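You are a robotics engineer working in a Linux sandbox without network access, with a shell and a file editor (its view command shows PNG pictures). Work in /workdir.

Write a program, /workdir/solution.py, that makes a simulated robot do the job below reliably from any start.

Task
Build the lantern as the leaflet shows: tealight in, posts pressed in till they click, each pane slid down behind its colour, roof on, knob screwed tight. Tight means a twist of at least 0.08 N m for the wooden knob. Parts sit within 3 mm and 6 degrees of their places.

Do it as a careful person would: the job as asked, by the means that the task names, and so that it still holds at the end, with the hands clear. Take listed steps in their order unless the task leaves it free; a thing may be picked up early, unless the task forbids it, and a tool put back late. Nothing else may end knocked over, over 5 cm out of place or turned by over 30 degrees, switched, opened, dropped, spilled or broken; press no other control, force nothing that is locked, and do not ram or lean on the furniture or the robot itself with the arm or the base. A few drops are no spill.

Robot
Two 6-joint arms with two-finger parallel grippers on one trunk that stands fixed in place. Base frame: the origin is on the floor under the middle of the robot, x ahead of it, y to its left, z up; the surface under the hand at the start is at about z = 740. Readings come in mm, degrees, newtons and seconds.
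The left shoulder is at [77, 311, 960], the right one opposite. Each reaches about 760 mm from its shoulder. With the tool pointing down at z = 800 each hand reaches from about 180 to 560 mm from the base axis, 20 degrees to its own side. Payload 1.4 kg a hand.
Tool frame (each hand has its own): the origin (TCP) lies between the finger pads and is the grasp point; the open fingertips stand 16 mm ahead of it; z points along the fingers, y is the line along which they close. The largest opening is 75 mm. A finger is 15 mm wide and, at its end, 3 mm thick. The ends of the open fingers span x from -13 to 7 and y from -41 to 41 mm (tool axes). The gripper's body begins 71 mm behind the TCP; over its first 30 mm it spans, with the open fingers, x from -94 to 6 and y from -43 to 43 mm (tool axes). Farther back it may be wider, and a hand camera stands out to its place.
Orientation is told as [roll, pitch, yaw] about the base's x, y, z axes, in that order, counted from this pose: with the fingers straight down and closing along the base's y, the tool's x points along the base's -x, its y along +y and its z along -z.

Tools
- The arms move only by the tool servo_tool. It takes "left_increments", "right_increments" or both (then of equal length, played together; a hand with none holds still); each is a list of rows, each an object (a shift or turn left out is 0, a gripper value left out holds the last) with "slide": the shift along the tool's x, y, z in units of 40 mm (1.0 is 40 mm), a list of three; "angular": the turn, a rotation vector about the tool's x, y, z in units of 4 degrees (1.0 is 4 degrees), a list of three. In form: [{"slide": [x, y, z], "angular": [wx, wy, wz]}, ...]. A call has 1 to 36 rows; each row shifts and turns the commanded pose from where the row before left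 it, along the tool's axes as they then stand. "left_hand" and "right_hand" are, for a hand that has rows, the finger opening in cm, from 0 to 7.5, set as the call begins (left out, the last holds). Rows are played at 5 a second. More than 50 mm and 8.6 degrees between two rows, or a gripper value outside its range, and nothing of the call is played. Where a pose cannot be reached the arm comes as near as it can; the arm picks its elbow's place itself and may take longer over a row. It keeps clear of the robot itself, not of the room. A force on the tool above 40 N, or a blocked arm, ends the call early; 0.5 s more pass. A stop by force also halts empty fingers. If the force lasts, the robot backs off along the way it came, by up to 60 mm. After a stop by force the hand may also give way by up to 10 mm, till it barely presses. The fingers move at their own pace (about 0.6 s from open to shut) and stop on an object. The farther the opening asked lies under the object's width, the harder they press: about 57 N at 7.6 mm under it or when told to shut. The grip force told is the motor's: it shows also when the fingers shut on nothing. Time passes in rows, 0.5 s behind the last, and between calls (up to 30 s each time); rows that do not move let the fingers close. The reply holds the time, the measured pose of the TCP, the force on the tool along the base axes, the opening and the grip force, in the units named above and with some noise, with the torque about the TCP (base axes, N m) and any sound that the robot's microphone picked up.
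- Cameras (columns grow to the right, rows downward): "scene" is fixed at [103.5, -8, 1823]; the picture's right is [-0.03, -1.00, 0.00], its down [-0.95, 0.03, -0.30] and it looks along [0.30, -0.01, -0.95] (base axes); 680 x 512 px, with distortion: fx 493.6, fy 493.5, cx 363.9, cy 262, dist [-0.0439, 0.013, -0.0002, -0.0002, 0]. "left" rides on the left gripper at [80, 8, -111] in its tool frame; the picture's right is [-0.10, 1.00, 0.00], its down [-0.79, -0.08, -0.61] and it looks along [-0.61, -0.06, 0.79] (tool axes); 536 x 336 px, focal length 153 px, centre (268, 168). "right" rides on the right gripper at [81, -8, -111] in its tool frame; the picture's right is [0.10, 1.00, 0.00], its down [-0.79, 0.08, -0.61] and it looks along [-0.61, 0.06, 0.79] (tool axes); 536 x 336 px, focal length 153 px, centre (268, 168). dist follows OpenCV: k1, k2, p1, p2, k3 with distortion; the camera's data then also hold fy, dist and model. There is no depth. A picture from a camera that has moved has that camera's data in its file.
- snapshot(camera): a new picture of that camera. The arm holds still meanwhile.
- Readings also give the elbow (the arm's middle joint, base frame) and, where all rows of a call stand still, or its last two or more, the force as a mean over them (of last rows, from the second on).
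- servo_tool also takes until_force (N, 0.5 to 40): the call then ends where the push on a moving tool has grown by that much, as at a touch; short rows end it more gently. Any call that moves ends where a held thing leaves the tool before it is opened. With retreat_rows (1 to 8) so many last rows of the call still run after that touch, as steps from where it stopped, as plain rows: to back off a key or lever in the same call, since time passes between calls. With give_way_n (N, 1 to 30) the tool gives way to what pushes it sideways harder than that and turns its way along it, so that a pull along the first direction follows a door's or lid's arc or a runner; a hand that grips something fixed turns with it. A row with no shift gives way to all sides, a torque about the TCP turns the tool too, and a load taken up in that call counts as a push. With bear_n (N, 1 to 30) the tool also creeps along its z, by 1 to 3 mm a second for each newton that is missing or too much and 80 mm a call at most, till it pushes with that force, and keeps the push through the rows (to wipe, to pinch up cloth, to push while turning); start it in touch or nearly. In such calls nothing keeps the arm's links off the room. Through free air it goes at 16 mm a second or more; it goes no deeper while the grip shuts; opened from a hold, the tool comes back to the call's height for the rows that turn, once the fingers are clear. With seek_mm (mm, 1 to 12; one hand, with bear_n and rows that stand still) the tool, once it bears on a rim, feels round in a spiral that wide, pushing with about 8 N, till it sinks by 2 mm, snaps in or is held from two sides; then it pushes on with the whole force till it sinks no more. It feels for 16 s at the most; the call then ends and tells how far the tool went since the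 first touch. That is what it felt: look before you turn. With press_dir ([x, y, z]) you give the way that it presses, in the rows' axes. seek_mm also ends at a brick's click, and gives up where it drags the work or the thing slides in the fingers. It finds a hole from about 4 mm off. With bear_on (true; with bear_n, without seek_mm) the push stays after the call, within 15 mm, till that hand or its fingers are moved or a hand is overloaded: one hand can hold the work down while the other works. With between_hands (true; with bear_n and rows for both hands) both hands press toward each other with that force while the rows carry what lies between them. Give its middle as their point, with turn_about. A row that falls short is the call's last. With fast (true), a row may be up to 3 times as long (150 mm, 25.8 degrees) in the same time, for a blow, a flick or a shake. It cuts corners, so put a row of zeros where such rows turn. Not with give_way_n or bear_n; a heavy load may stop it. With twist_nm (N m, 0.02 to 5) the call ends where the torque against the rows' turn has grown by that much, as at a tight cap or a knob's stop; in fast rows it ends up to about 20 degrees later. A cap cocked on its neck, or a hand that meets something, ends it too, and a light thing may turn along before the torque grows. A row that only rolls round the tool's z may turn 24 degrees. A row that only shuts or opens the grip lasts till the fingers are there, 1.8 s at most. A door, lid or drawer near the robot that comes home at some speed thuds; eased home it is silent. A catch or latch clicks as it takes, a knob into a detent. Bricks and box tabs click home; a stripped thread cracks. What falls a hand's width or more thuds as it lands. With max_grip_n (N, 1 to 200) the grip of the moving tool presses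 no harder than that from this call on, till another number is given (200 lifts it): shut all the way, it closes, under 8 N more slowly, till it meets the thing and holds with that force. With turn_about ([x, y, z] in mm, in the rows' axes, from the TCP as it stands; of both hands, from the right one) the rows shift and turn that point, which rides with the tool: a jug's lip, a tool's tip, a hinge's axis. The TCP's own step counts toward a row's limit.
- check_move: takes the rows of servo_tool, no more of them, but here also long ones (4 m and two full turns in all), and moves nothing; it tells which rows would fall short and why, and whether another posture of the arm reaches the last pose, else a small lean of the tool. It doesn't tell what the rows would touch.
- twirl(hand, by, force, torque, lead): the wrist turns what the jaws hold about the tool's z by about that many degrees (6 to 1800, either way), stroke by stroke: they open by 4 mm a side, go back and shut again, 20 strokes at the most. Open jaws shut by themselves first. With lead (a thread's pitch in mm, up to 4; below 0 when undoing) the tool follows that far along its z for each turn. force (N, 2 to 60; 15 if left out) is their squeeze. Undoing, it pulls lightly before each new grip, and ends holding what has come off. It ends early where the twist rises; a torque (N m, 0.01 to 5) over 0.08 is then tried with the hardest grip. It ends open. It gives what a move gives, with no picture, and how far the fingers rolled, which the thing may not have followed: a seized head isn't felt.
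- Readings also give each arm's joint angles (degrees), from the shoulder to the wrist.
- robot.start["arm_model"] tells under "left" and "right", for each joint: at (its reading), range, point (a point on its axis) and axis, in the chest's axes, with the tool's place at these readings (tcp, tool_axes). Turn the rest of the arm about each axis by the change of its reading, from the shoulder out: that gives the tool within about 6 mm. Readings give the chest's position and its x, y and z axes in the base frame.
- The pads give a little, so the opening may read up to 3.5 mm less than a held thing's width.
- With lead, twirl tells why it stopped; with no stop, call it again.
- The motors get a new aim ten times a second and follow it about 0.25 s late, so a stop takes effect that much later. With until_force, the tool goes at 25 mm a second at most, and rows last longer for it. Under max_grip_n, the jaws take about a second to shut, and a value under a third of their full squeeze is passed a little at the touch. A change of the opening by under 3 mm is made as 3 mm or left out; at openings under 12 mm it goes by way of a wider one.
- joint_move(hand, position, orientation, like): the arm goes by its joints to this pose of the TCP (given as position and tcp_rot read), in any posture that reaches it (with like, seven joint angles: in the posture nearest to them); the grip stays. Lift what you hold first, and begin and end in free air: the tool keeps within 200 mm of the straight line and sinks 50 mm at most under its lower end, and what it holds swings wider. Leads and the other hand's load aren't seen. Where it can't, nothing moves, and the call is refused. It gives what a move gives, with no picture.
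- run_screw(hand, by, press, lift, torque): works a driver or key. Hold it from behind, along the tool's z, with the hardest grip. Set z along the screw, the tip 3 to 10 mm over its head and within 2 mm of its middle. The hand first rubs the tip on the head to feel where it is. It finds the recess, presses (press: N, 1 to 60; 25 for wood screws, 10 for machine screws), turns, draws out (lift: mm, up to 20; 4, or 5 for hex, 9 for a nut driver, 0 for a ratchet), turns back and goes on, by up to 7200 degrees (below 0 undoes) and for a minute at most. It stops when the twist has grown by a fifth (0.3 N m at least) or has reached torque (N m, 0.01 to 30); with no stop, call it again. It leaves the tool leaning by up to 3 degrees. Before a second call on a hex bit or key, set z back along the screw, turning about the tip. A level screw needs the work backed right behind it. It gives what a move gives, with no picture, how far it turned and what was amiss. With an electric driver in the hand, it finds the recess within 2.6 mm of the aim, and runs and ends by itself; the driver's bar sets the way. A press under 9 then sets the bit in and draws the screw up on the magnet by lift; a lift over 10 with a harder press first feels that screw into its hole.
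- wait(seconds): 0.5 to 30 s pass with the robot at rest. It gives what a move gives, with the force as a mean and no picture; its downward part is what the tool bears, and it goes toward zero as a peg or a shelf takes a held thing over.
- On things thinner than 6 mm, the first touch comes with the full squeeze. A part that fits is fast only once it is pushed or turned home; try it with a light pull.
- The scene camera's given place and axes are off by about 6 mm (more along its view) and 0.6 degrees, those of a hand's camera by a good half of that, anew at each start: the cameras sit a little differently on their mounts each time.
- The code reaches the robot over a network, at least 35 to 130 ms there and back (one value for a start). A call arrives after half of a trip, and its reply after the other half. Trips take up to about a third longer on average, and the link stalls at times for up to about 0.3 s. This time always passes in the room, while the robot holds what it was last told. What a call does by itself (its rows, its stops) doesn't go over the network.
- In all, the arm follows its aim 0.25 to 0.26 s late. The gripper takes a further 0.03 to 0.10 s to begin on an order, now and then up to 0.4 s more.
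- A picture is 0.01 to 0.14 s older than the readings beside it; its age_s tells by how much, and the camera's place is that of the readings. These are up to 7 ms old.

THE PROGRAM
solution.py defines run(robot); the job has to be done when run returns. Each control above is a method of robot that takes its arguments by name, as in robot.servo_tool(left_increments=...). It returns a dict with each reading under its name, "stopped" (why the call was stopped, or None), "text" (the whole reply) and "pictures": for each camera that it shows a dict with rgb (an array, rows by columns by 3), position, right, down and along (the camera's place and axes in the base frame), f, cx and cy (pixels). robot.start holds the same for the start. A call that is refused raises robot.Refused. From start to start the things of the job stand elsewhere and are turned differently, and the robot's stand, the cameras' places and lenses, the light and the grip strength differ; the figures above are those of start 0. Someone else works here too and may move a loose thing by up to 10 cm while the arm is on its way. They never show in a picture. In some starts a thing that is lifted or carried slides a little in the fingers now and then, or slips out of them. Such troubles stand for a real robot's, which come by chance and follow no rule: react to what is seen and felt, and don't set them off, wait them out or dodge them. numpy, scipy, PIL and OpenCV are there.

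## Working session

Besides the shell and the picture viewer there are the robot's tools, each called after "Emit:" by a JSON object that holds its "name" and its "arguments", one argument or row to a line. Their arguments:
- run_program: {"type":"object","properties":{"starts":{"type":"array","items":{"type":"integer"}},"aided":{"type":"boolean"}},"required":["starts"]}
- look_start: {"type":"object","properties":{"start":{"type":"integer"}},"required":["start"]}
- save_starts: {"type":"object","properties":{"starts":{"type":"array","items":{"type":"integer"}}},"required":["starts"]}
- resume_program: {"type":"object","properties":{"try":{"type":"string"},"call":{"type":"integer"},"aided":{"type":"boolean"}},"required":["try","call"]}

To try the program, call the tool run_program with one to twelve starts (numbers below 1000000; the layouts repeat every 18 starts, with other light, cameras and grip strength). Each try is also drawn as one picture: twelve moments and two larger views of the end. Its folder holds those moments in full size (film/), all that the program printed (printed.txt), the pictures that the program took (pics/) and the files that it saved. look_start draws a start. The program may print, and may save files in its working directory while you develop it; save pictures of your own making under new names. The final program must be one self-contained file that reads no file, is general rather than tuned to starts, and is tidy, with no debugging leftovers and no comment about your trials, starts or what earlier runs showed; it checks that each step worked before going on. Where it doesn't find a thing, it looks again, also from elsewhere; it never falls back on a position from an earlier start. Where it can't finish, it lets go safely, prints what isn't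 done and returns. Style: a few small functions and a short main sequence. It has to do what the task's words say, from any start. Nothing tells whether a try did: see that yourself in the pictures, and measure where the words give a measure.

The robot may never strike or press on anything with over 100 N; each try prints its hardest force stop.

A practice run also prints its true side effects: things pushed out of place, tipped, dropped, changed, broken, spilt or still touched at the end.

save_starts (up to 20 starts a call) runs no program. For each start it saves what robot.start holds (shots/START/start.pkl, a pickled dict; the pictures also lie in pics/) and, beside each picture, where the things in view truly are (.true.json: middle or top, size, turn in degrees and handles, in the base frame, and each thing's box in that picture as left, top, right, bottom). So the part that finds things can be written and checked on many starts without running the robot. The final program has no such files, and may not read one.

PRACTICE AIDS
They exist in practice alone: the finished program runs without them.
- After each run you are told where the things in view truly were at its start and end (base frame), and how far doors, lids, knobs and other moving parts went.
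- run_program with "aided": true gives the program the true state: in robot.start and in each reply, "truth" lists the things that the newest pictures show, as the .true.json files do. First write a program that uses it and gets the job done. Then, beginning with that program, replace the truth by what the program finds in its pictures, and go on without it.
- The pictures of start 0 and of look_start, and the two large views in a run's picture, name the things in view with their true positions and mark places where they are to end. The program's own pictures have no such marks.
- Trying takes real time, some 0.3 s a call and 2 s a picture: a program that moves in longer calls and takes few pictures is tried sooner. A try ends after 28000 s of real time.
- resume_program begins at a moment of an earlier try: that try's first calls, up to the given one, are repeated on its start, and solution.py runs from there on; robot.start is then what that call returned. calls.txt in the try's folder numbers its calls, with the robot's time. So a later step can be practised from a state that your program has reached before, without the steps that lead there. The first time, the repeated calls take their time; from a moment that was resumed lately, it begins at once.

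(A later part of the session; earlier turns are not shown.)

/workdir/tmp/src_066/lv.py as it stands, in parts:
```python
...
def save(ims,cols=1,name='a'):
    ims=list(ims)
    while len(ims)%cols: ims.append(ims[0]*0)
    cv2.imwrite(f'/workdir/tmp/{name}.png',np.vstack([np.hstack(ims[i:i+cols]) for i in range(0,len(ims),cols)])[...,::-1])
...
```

```bash
cd /workdir; for s in 309 311; do echo == $s; awk '{printf "%s:%s%s ", $1,$2,($4=="snapshot"?"P":"")}' runs/066_start$s/calls.txt | fold -w 200 | tail -14; echo; done
cat > tmp/mont.py <<'E'
import sys,glob,json,os
from PIL import Image, ImageDraw
run,s,a,b=sys.argv[1:5]
fs=[f for f in sorted(glob.glob(f'/workdir/runs/{run}_start{s}/pics/*.png')) if int(a)<=int(os.path.basename(f)[:3])<=int(b)]
cols=4; W,H=402,252
im=Image.new('RGB',(cols*W,((len(fs)+cols-1)//cols)*H))
for k,f in enumerate(fs):
    t=Image.open(f).convert('RGB').resize((W,H)); ImageDraw.Draw(t).text((3,3),os.path.basename(f),fill=(255,255,0))
    im.paste(t,((k%cols)*W,(k//cols)*H))
im.save('/workdir/tmp/a.png'); print(len(fs))
E
```

```text
== 309
0.3 391:430.3P 392:433.1 393:435.1 394:435.1P 395:436.4 396:436.4P 397:437.6 398:437.7P 399:438.6 400:439.4 401:441.1 402:442.7 403:442.8P 404:445.1 405:446.7 406:447.4 407:448.8 408:451.4 409:451.5P 
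410:454.3 411:454.3P 412:457.5 413:459.7 414:459.8P 415:460.9 416:460.9P 417:462.1 418:462.1P 419:463.1 420:463.8 421:464.6 422:466.3 423:467.9 424:468.0P 425:471.4 426:472.1 427:473.6 428:473.6P 429:
473.8P 430:475.6 431:475.6P 432:475.8P 433:476.9 434:477.7 435:478.4 436:479.4 437:480.4 438:481.3 439:482.3 440:483.2 441:484.2 442:485.4 443:486.3 444:488.1 445:489.5 446:489.5P 447:489.6P 448:491.1
 449:493.8 450:493.9P 451:496.9 452:496.9P 453:513.0 454:513.1P 455:514.2 456:514.3P 457:515.4 458:515.4P 459:516.3 460:517.1 461:517.8 462:519.8 463:521.4 464:521.4P 465:525.8 466:525.8P 467:527.6 46
8:527.7P 469:528.6 470:529.4 471:530.2 472:531.4 473:532.4 474:533.3 475:534.3 476:535.2 477:536.2 478:538.0 479:539.6 480:540.3 481:541.7 482:545.9 483:546.0P 484:548.6 485:548.7P 486:553.2 487:556.3
 488:556.4P 489:557.5 490:557.6P 491:558.7 492:558.8P 493:559.7 494:560.4 495:562.6 496:564.2 497:564.2P 498:568.9 499:571.3 500:571.3P 501:571.4P 502:573.4 503:573.6P 504:573.7P 505:574.8 506:575.6 5
07:576.5 508:577.5 509:578.7 510:579.6 511:580.6 512:588.4 513:595.6 514:597.7 515:597.8P 516:602.0 517:602.1P 518:602.9 519:605.0 520:612.9 521:614.4 522:617.7 523:618.5 524:620.6 525:630.0 526:631.8
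 527:635.0 528:635.7 529:636.5 530:637.3 531:639.4 532:647.2 533:649.0 534:649.0P 535:652.3 536:652.4P 537:653.2 538:653.9 539:654.7 540:656.9 541:664.7 542:666.4 543:669.6 544:670.4 545:671.1 546:671
.9 547:674.0 548:682.2 549:684.0 550:687.2 551:688.0 552:690.1 553:698.1 554:699.8 555:699.9P 556:703.1 557:703.2P 558:705.4 559:714.0 560:715.8 561:719.0 562:719.7 563:721.9 564:730.5 565:732.2 566:7
35.4 567:736.3 568:738.5 569:746.3 570:748.0 571:748.1P 572:751.3 573:751.4P 574:753.4 575:760.4 576:762.1 577:765.4 578:767.5 579:774.9 580:776.7 581:780.0 582:782.4 583:790.6 584:792.3 585:792.4P 58
6:795.7 587:795.7P 588:797.9 589:806.1 590:807.9 591:811.1 592:813.2 593:821.0 594:822.6 595:825.8 596:826.5 597:828.9 598:836.7 599:838.5 600:838.5P 601:841.8 602:841.8P 603:844.0 604:851.0 605:852.8
 606:856.0 607:856.8 608:857.5 609:860.1 610:867.5 611:869.2 612:872.4 613:874.4 614:881.9 615:883.6 616:883.7P 617:886.9 618:887.0P 619:887.8 620:888.6 621:889.3 622:891.7 623:900.3 624:902.0 625:905
.2 626:906.0 627:908.2 628:917.6 629:919.3 630:922.6 631:923.4 632:924.1 633:924.9 634:927.2 635:936.2 636:937.9 637:938.0P 638:941.2 639:941.3P 640:942.1 641:942.9 642:943.6 643:945.8 644:946.8 645:9
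48.5 646:948.6P 647:949.4 648:950.8 649:950.9P 650:951.0P 651:952.6 652:956.0 653:958.8 
== 311
477.0 390:478.7 391:480.3 392:481.9 393:482.9 394:484.0 395:485.0 396:486.0 397:487.9 398:489.7 399:489.8P 400:490.0P 401:492.2 402:493.9 403:495.1 404:496.5 405:496.6P 406:497.7 407:497.9P 408:499.3 
409:499.4P 410:500.3 411:501.1 412:502.0 413:503.8 414:505.8 415:505.9P 416:508.2 417:509.8 418:513.0 419:514.5 420:514.6P 421:514.8P 422:516.5 423:516.6P 424:516.8P 425:518.0 426:518.8 427:519.7 428:
520.7 429:521.9 430:522.9 431:524.2 432:525.8 433:527.4 434:529.0 435:530.7 436:531.9 437:532.9 438:534.0 439:535.0 440:536.8 441:538.7 442:538.8P 443:539.0P 444:542.2 445:544.1 446:548.1 447:548.2P 4
48:550.4 449:550.5P 450:554.5 451:556.1 452:556.2P 453:557.5 454:557.6P 455:558.8 456:559.0P 457:560.0 458:562.2 459:563.9 460:564.0P 461:569.4 462:571.0 463:572.8 464:573.0P 465:573.1P 466:575.0 467:
575.1P 468:575.3P 469:576.5 470:577.4 471:578.2 472:579.2 473:580.3 474:581.3 475:582.6 476:583.9 477:584.9 478:586.0 479:587.0 480:589.7 481:591.3 482:591.5P 483:591.6P 484:593.4 485:595.8 486:595.9P
 487:598.6 488:598.7P 489:602.5 490:604.0 491:604.1P 492:605.3 493:605.4P 494:606.6 495:606.8P 496:607.7 497:610.0 498:611.6 499:611.7P 500:615.4 501:617.4 502:617.6P 503:617.7P 504:619.8 505:619.9P 5
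06:620.0P 507:621.2 508:622.2 509:623.2 510:624.3 511:625.3 512:626.3 513:634.2 514:640.5 515:642.7 516:642.8P 517:647.2 518:647.4P 519:649.9 520:656.7 521:659.0 522:662.2 523:663.0 524:665.3 525:673.
0 526:675.3 527:678.6 528:679.4 529:680.2 530:682.5 531:689.7 532:692.0 533:692.1P 534:695.4 535:695.5P 536:696.4 537:698.7 538:705.9 539:708.2 540:711.4 541:712.2 542:713.1 543:713.9 544:716.1 545:72
2.8 546:725.0 547:728.3 548:729.1 549:730.0 550:730.9 551:733.1 552:740.8 553:743.0 554:743.1P 555:746.4 556:746.5P 557:747.4 558:748.2 559:750.5 560:757.1 561:759.0 562:762.4 563:764.7 564:770.7 565:
773.0 566:776.2 567:777.1 568:777.9 569:780.1 570:786.4 571:788.6 572:788.8P 573:792.1 574:792.2P 575:794.5 576:801.6 577:803.4 578:806.7 579:807.5 580:809.9 581:818.0 582:819.8 583:823.1 584:823.9 58
5:826.1 586:832.2 587:834.0 588:834.2P 589:837.5 590:837.6P 591:838.5 592:839.3 593:841.5 594:847.6 595:849.9 596:853.1 597:855.3 598:861.2 599:863.5 600:866.7 601:867.5 602:869.8 603:876.6 604:878.9 
605:879.0P 606:882.6 607:882.7P 608:883.6 609:884.4 610:886.9 611:894.1 612:896.4 613:899.8 614:900.7 615:901.5 616:902.3 617:904.8 618:912.4 619:914.7 620:917.9 621:918.8 622:921.0 623:928.7 624:930.
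9 625:931.0P 626:934.4 627:934.5P 628:935.4 629:937.6 630:943.6 631:945.9 632:949.2 633:950.0 634:952.2 635:959.6 636:961.4 637:964.8 638:965.6 639:967.8 640:976.2 641:978.5 642:978.6P 643:981.9 644:9
82.0P 645:982.9 646:985.1 647:986.2 648:988.5 649:988.6P 650:989.5 651:991.0 652:991.1P 653:991.2P 654:992.9 655:996.6 656:999.6 
```

```bash
cd /workdir; for s in 309 311; do echo == $s; awk '$1<=392{printf "%s:%d%s ", $1,$2,($4=="snapshot"?"P":"")}' runs/066_start$s/calls.txt | fold -w 220; echo; done; cat runs/066_start309/pics/004_left.json | head -c 600
```

```text
== 309
1:2 2:2P 3:4 4:4P 5:6 6:6P 7:8 8:8P 9:10 10:10P 11:12 12:12P 13:15 14:15P 15:17 16:17P 17:19 18:19P 19:22 20:22P 21:26 22:28 23:30 24:30P 25:32 26:32P 27:36 28:36P 29:37 30:37P 31:38 32:38P 33:39 34:40 35:41 36:44 37:45 
38:46P 39:50 40:51 41:53 42:53P 43:53P 44:55 45:55P 46:55P 47:57 48:58 49:59 50:60 51:61 52:62 53:63 54:64 55:65 56:66 57:69 58:70 59:70P 60:70P 61:73 62:79 63:82 64:82P 65:83 66:83P 67:85 68:85P 69:86 70:87 71:90 72:90P
 73:91 74:92P 75:92P 76:93 77:93P 78:94P 79:95 80:96 81:97 82:98 83:99 84:100 85:101 86:102 87:103 88:104 89:105 90:106 91:107 92:108 93:109 94:110 95:113 96:114 97:115 98:117 99:117P 100:117P 101:119 102:120 103:121P 10
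4:122 105:122P 106:123 107:123P 108:124 109:126 110:128 111:128P 112:130 113:130P 114:130P 115:132 116:132P 117:132P 118:133 119:134 120:134 121:135 122:136 123:137 124:138 125:139 126:140 127:141 128:142 129:144 130:145
 131:146 132:147 133:150 134:151 135:152 136:154 137:154P 138:154P 139:155 140:157 141:157P 142:158 143:158P 144:160 145:160P 146:161 147:161 148:162 149:164 150:166 151:166P 152:168 153:170 154:170P 155:170P 156:172 157
:172P 158:172P 159:173 160:174 161:175 162:176 163:177 164:178 165:179 166:180 167:181 168:182 169:183 170:184 171:186 172:187 173:189 174:190 175:191 176:193 177:193P 178:193P 179:195 180:197 181:197P 182:198 183:198P 1
84:199 185:200P 186:200 187:201 188:202 189:204 190:206 191:206P 192:208 193:208P 194:209P 195:210 196:210P 197:210P 198:212 199:212 200:213 201:214 202:215 203:216 204:217 205:218 206:219 207:220 208:221 209:222 210:223
 211:224 212:225 213:228 214:228 215:230 216:232 217:232P 218:232P 219:234 220:236 221:238 222:241 223:241P 224:242 225:242P 226:243 227:243P 228:244 229:246 230:248 231:248P 232:250 233:251 234:254 235:256 236:256P 237:
256P 238:258 239:258P 240:258P 241:259 242:260 243:260 244:261 245:262 246:263 247:264 248:266 249:267 250:269 251:270 252:271 253:272 254:273 255:274 256:277 257:278 258:278P 259:279P 260:280 261:282 262:284 263:286 264
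:286P 265:287 266:287P 267:288 268:288P 269:289 270:290 271:290 272:292 273:294 274:294P 275:299 276:303 277:305 278:306 279:306P 280:306P 281:308 282:308P 283:308P 284:309 285:310 286:310 287:311 288:312 289:313 290:314
 291:315 292:317 293:318 294:320 295:321 296:322 297:323 298:324 299:325 300:327 301:329 302:329P 303:329P 304:332 305:335 306:335P 307:336 308:337P 309:338 310:338P 311:339 312:339 313:340 314:342 315:344 316:344P 317:3
48 318:349 319:350P 320:350P 321:351 322:351P 323:351P 324:352 325:353 326:354 327:355 328:356 329:357 330:358 331:359 332:360 333:361 334:363 335:364 336:366 337:367 338:368 339:369 340:370 341:372 342:374 343:374P 344:
374P 345:376 346:380 347:380P 348:381 349:381P 350:383 351:383P 352:383 353:384 354:385 355:387 356:389 357:389P 358:391 359:393 360:395 361:396 362:397P 363:397P 364:398 365:398P 366:398P 367:399 368:400 369:401 370:402
 371:403 372:404 373:406 374:407 375:409 376:410 377:411 378:412 379:413 380:414 381:415 382:417 383:419 384:419P 385:419P 386:422 387:423 388:428 389:428P 390:430 391:430P 392:433 
== 311
1:2 2:2P 3:4 4:4P 5:6 6:6P 7:8 8:8P 9:10 10:11P 11:13 12:13P 13:16 14:16P 15:18 16:18P 17:20 18:20P 19:23 20:23P 21:27 22:29 23:31 24:31P 25:33 26:35 27:35P 28:38 29:41 30:41P 31:42 32:42P 33:44 34:44P 35:45 36:45 37:46 
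38:50 39:51 40:51P 41:56 42:58 43:59 44:61 45:61P 46:61P 47:63 48:63P 49:63P 50:65 51:66 52:67 53:68 54:69 55:70 56:71 57:72 58:73 59:75 60:77 61:77P 62:77P 63:81 64:86 65:89 66:89P 67:90 68:91P 69:92 70:92P 71:93 72:94 
73:95 74:97 75:99 76:99P 77:101 78:101P 79:101P 80:103 81:103P 82:103P 83:105 84:106 85:107 86:108 87:109 88:110 89:111 90:112 91:113 92:114 93:115 94:116 95:118 96:119 97:121 98:122 99:124 100:126 101:126P 102:126P 103:
127 104:129 105:129P 106:130 107:130P 108:132 109:132P 110:133 111:135 112:137 113:137P 114:139 115:139P 116:139P 117:141 118:141P 119:141P 120:143 121:144 122:144 123:145 124:146 125:147 126:148 127:150 128:151 129:152 
130:153 131:154 132:155 133:157 134:159 135:160 136:162 137:164 138:164P 139:164P 140:166 141:167 142:167P 143:169 144:169P 145:170 146:170P 147:171 148:172 149:173 150:175 151:177 152:177P 153:180 154:181 155:181P 156:1
81P 157:183 158:183P 159:183P 160:184 161:185 162:186 163:187 164:188 165:189 166:190 167:192 168:193 169:194 170:195 171:196 172:197 173:199 174:200 175:203 176:205 177:205P 178:205P 179:207 180:209 181:209P 182:210 183
:210P 184:212 185:212P 186:213 187:214 188:215 189:216 190:219 191:219P 192:221 193:222 194:223 195:224 196:227 197:227P 198:229 199:229P 200:232 201:232P 202:234 203:235P 204:238 205:238P 206:241 207:242P 208:249 209:24
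9P 210:250 211:250P 212:252 213:252P 214:253 215:255 216:257 217:257P 218:261 219:265 220:265P 221:267 222:267P 223:268 224:269 225:270 226:271 227:272 228:273 229:274 230:275 231:278 232:279 233:280 234:282 235:286 236:
288 237:289P 238:292 239:292P 240:298 241:298P 242:299 243:299P 244:301 245:301P 246:302 247:303 248:304 249:305 250:308 251:308P 252:312 253:315 254:316P 255:316P 256:318 257:318P 258:318P 259:320 260:321 261:322 262:32
3 263:324 264:325 265:326 266:327 267:328 268:329 269:331 270:332 271:333 272:335 273:336 274:338 275:340 276:340P 277:340P 278:342 279:345 280:347 281:350 282:350P 283:351 284:351P 285:353 286:353P 287:354 288:354 289:3
55 290:357 291:359 292:359P 293:363 294:367 295:369 296:369P 297:369P 298:371 299:371P 300:371P 301:372 302:373 303:374 304:375 305:376 306:377 307:379 308:380 309:381 310:383 311:384 312:386 313:387 314:388 315:389 316:
390 317:392 318:394 319:394P 320:394P 321:397 322:400 323:400P 324:402 325:402P 326:403 327:403P 328:404 329:405 330:406 331:407 332:409 333:410P 334:414 335:415 336:416P 337:416P 338:417 339:417P 340:418P 341:419 342:42
0 343:421 344:422 345:423 346:424 347:425 348:426 349:427 350:429 351:431 352:432 353:433 354:434 355:435 356:436 357:438 358:440 359:440P 360:440P 361:444 362:447 363:447P 364:448 365:449P 366:450 367:450P 368:451 369:4
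52 370:454 371:456 372:456P 373:458 374:460 375:464 376:465 377:465P 378:466P 379:467 380:467P 381:468P 382:469 383:470 384:471 385:472 386:473 387:474 388:475 389:477 390:478 391:480 392:481 
{"position": [280.8, 289.4, 1016.6], "right": [0.5772, 0.8154, 0.0441], "down": [0.3588, -0.3017, 0.8833], "along": [0.7336, -0.494, -0.4668], "f": 152.6, "cx": 268.0, "cy": 168.0, "age_s": 0.027}
```

```bash
cd /workdir; python tmp/mont.py 066 311 183 222; cp tmp/a.png tmp/b.png; python tmp/mont.py 066 309 450 501
```

```text
8
15
```

View /workdir/tmp/b.png

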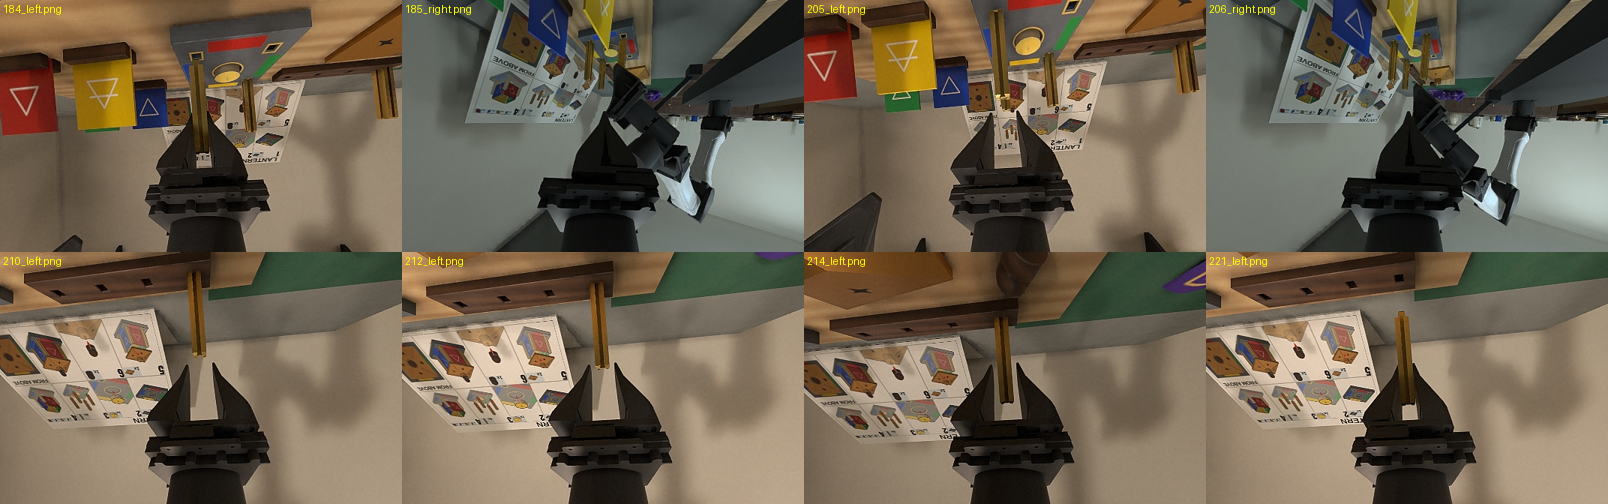

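View /workdir/tmp/a.png

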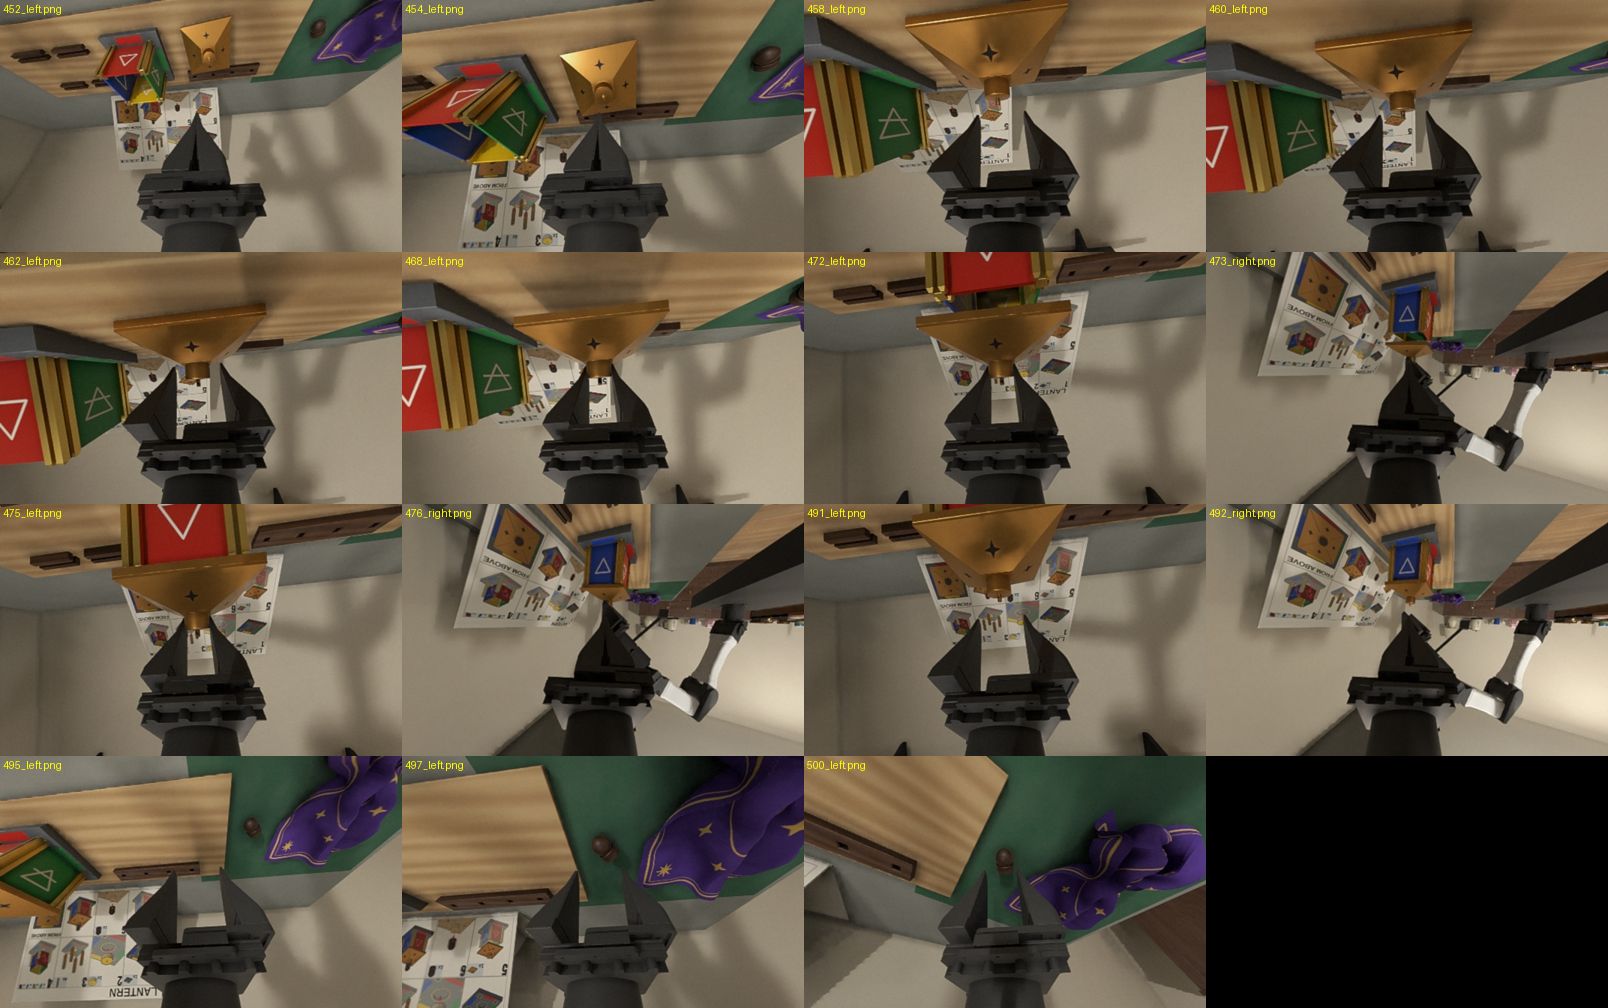

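```bash
cd /workdir; cat > tmp/mont.py <<'E'
import sys,glob,json,os
from PIL import Image, ImageDraw
run,s,a,b=sys.argv[1:5]
d=f'/workdir/runs/{run}_start{s}'
calls=[l.split() for l in open(d+'/calls.txt')]
snaps=[(int(c[0]),c[1]) for c in calls if c[-1]=='snapshot']
pics=[f for f in sorted(glob.glob(d+'/pics/*.png'),key=lambda f:int(os.path.basename(f).split('_')[0])) if not os.path.basename(f).startswith('000')]
print(len(snaps),len(pics))
fs=[(c,f) for c,f in zip(snaps,pics) if int(a)<=c[0]<=int(b)]
cols=4; W,H=402,252
im=Image.new('RGB',(cols*W,((len(fs)+cols-1)//cols)*H))
for k,(c,f) in enumerate(fs):
    t=Image.open(f).convert('RGB').resize((W,H)); ImageDraw.Draw(t).text((3,3),f"{c} {os.path.basename(f)}",fill=(255,255,0))
    im.paste(t,((k%cols)*W,(k//cols)*H))
im.save('/workdir/tmp/a.png'); print(len(fs))
E
python tmp/mont.py 066 311 183 222; cp tmp/a.png tmp/b.png; python tmp/mont.py 066 309 450 501
```

```text
161 161
15
157 157
16
```

View /workdir/tmp/b.png

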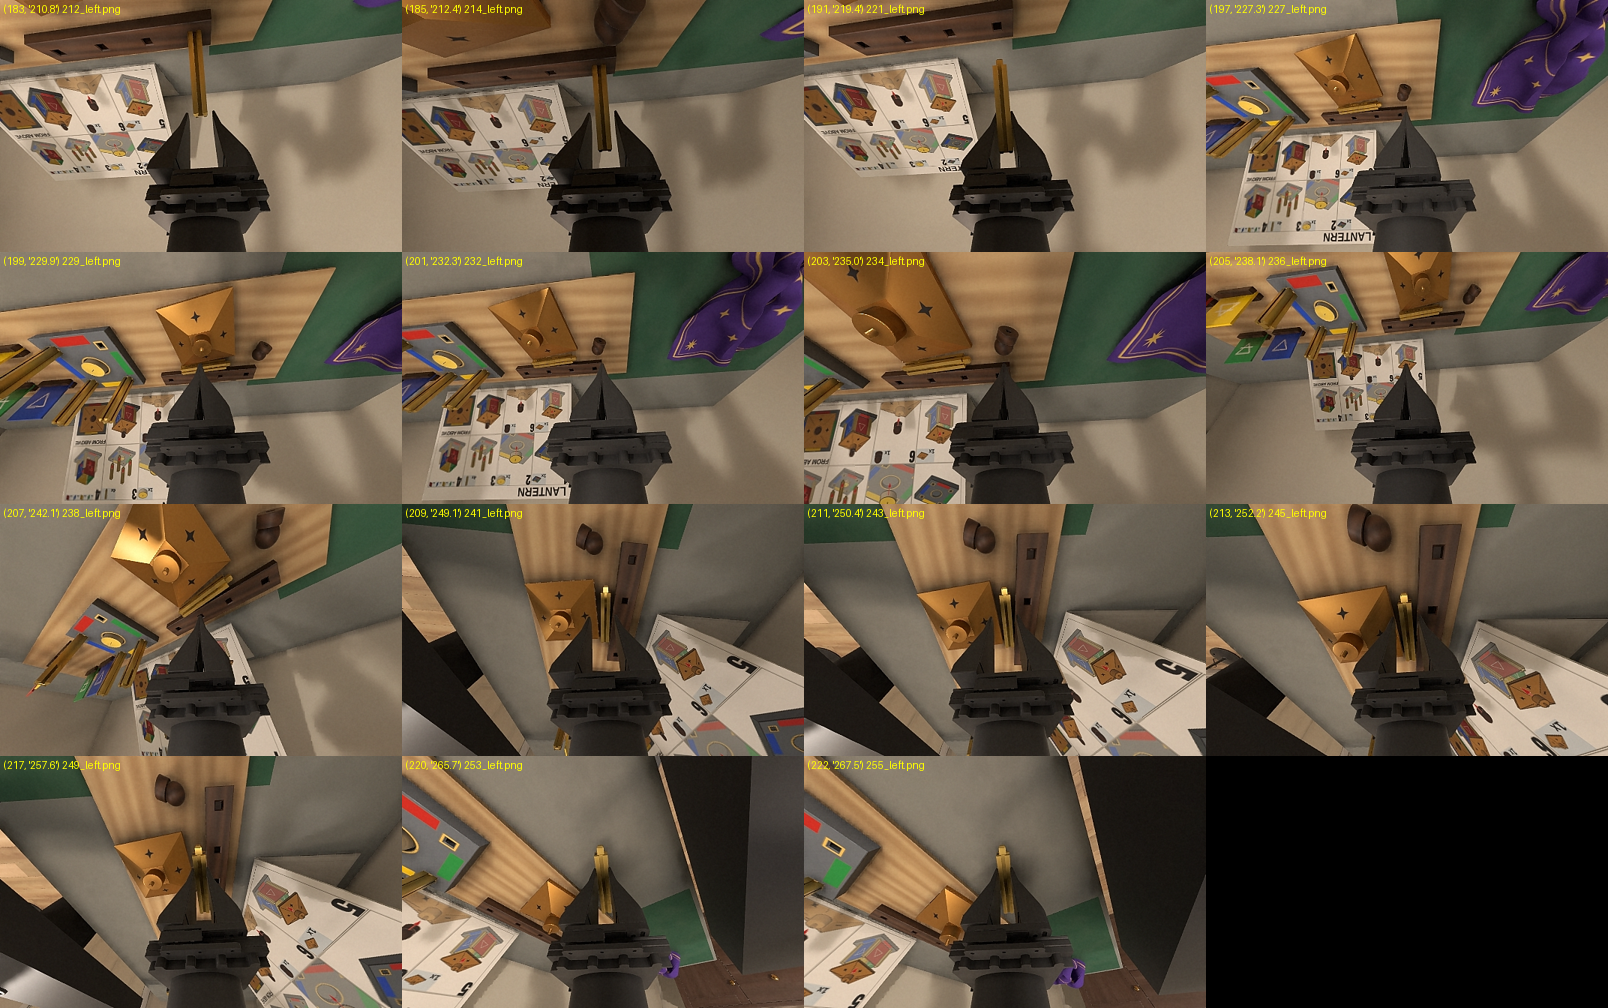

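View /workdir/tmp/a.png

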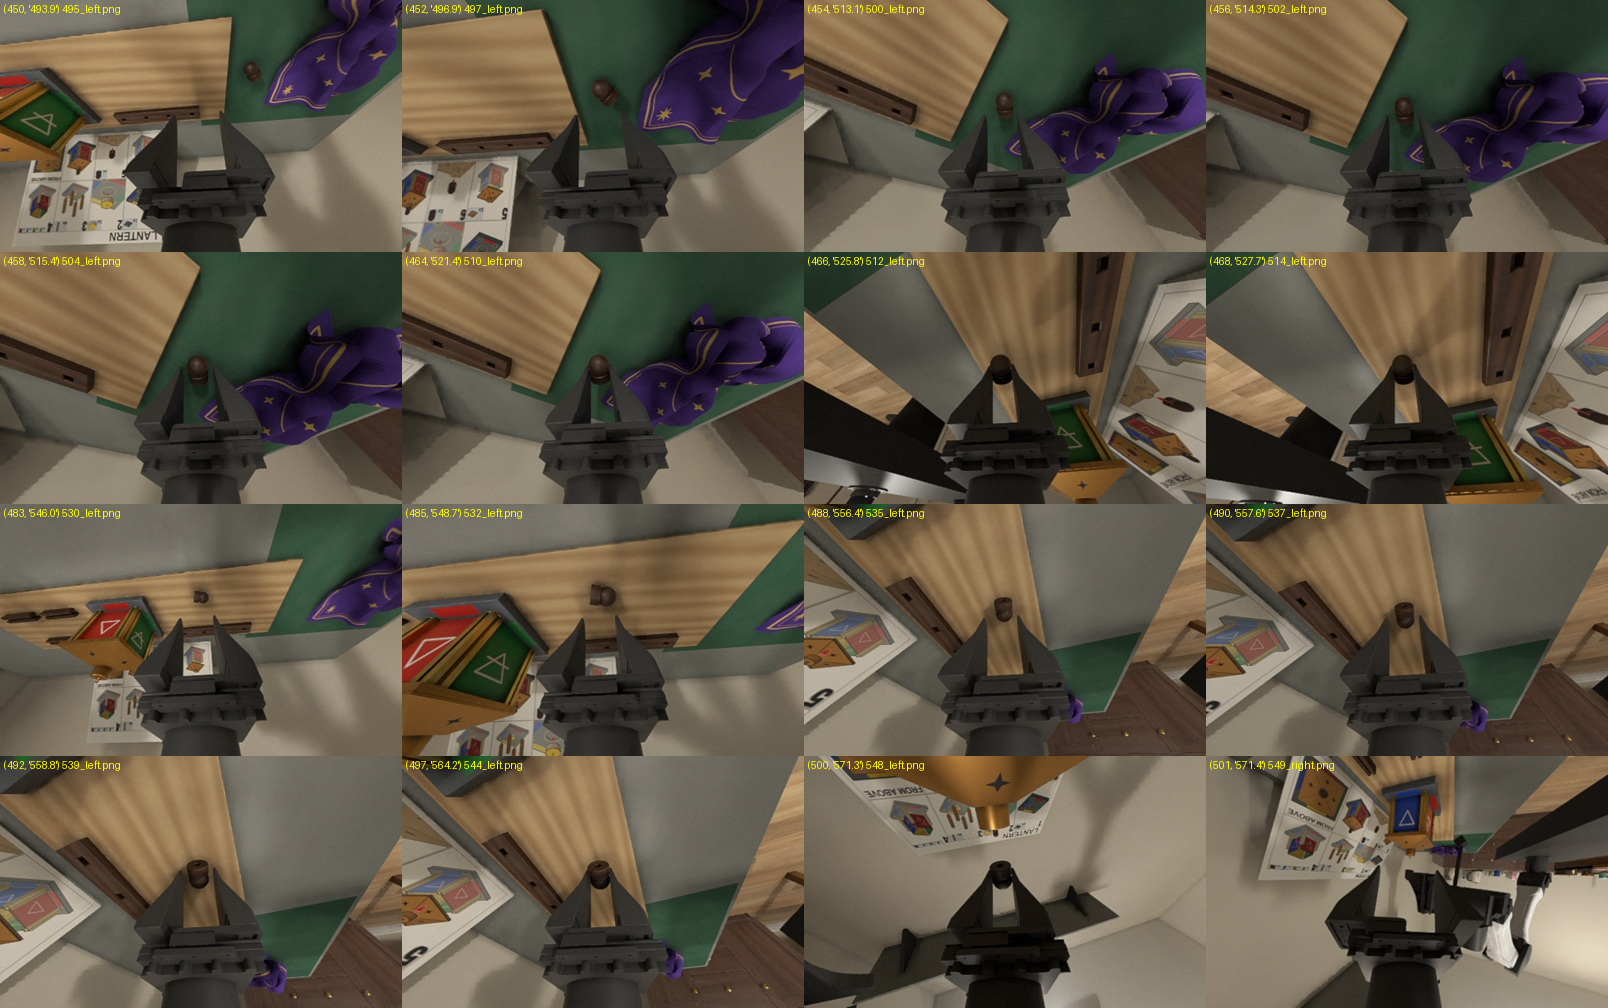

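```bash
cd /workdir; python tmp/mont.py 066 309 396 447; cp tmp/a.png tmp/b.png
cat > tmp/mont2.py <<'E'
import sys,glob,os
from PIL import Image, ImageDraw
run=sys.argv[1]; ds=sorted(glob.glob(f'/workdir/runs/{run}_start*'))
W,H=400,300
im=Image.new('RGB',(4*W,((len(ds)+3)//4)*H))
for k,d in enumerate(ds):
    f=sorted(glob.glob(d+'/film/*.png'))[-1]
    t=Image.open(f).convert('RGB'); w,h=t.size
    t=t.crop((int(w*.25),int(h*.2),int(w*.8),int(h*.75))).resize((W,H),Image.LANCZOS); ImageDraw.Draw(t).text((3,3),d[-3:],fill=(255,255,0))
    im.paste(t,((k%4)*W,(k//4)*H))
im.save('/workdir/tmp/a.png')
E
python tmp/mont2.py 066
```

```text
157 157
15
```

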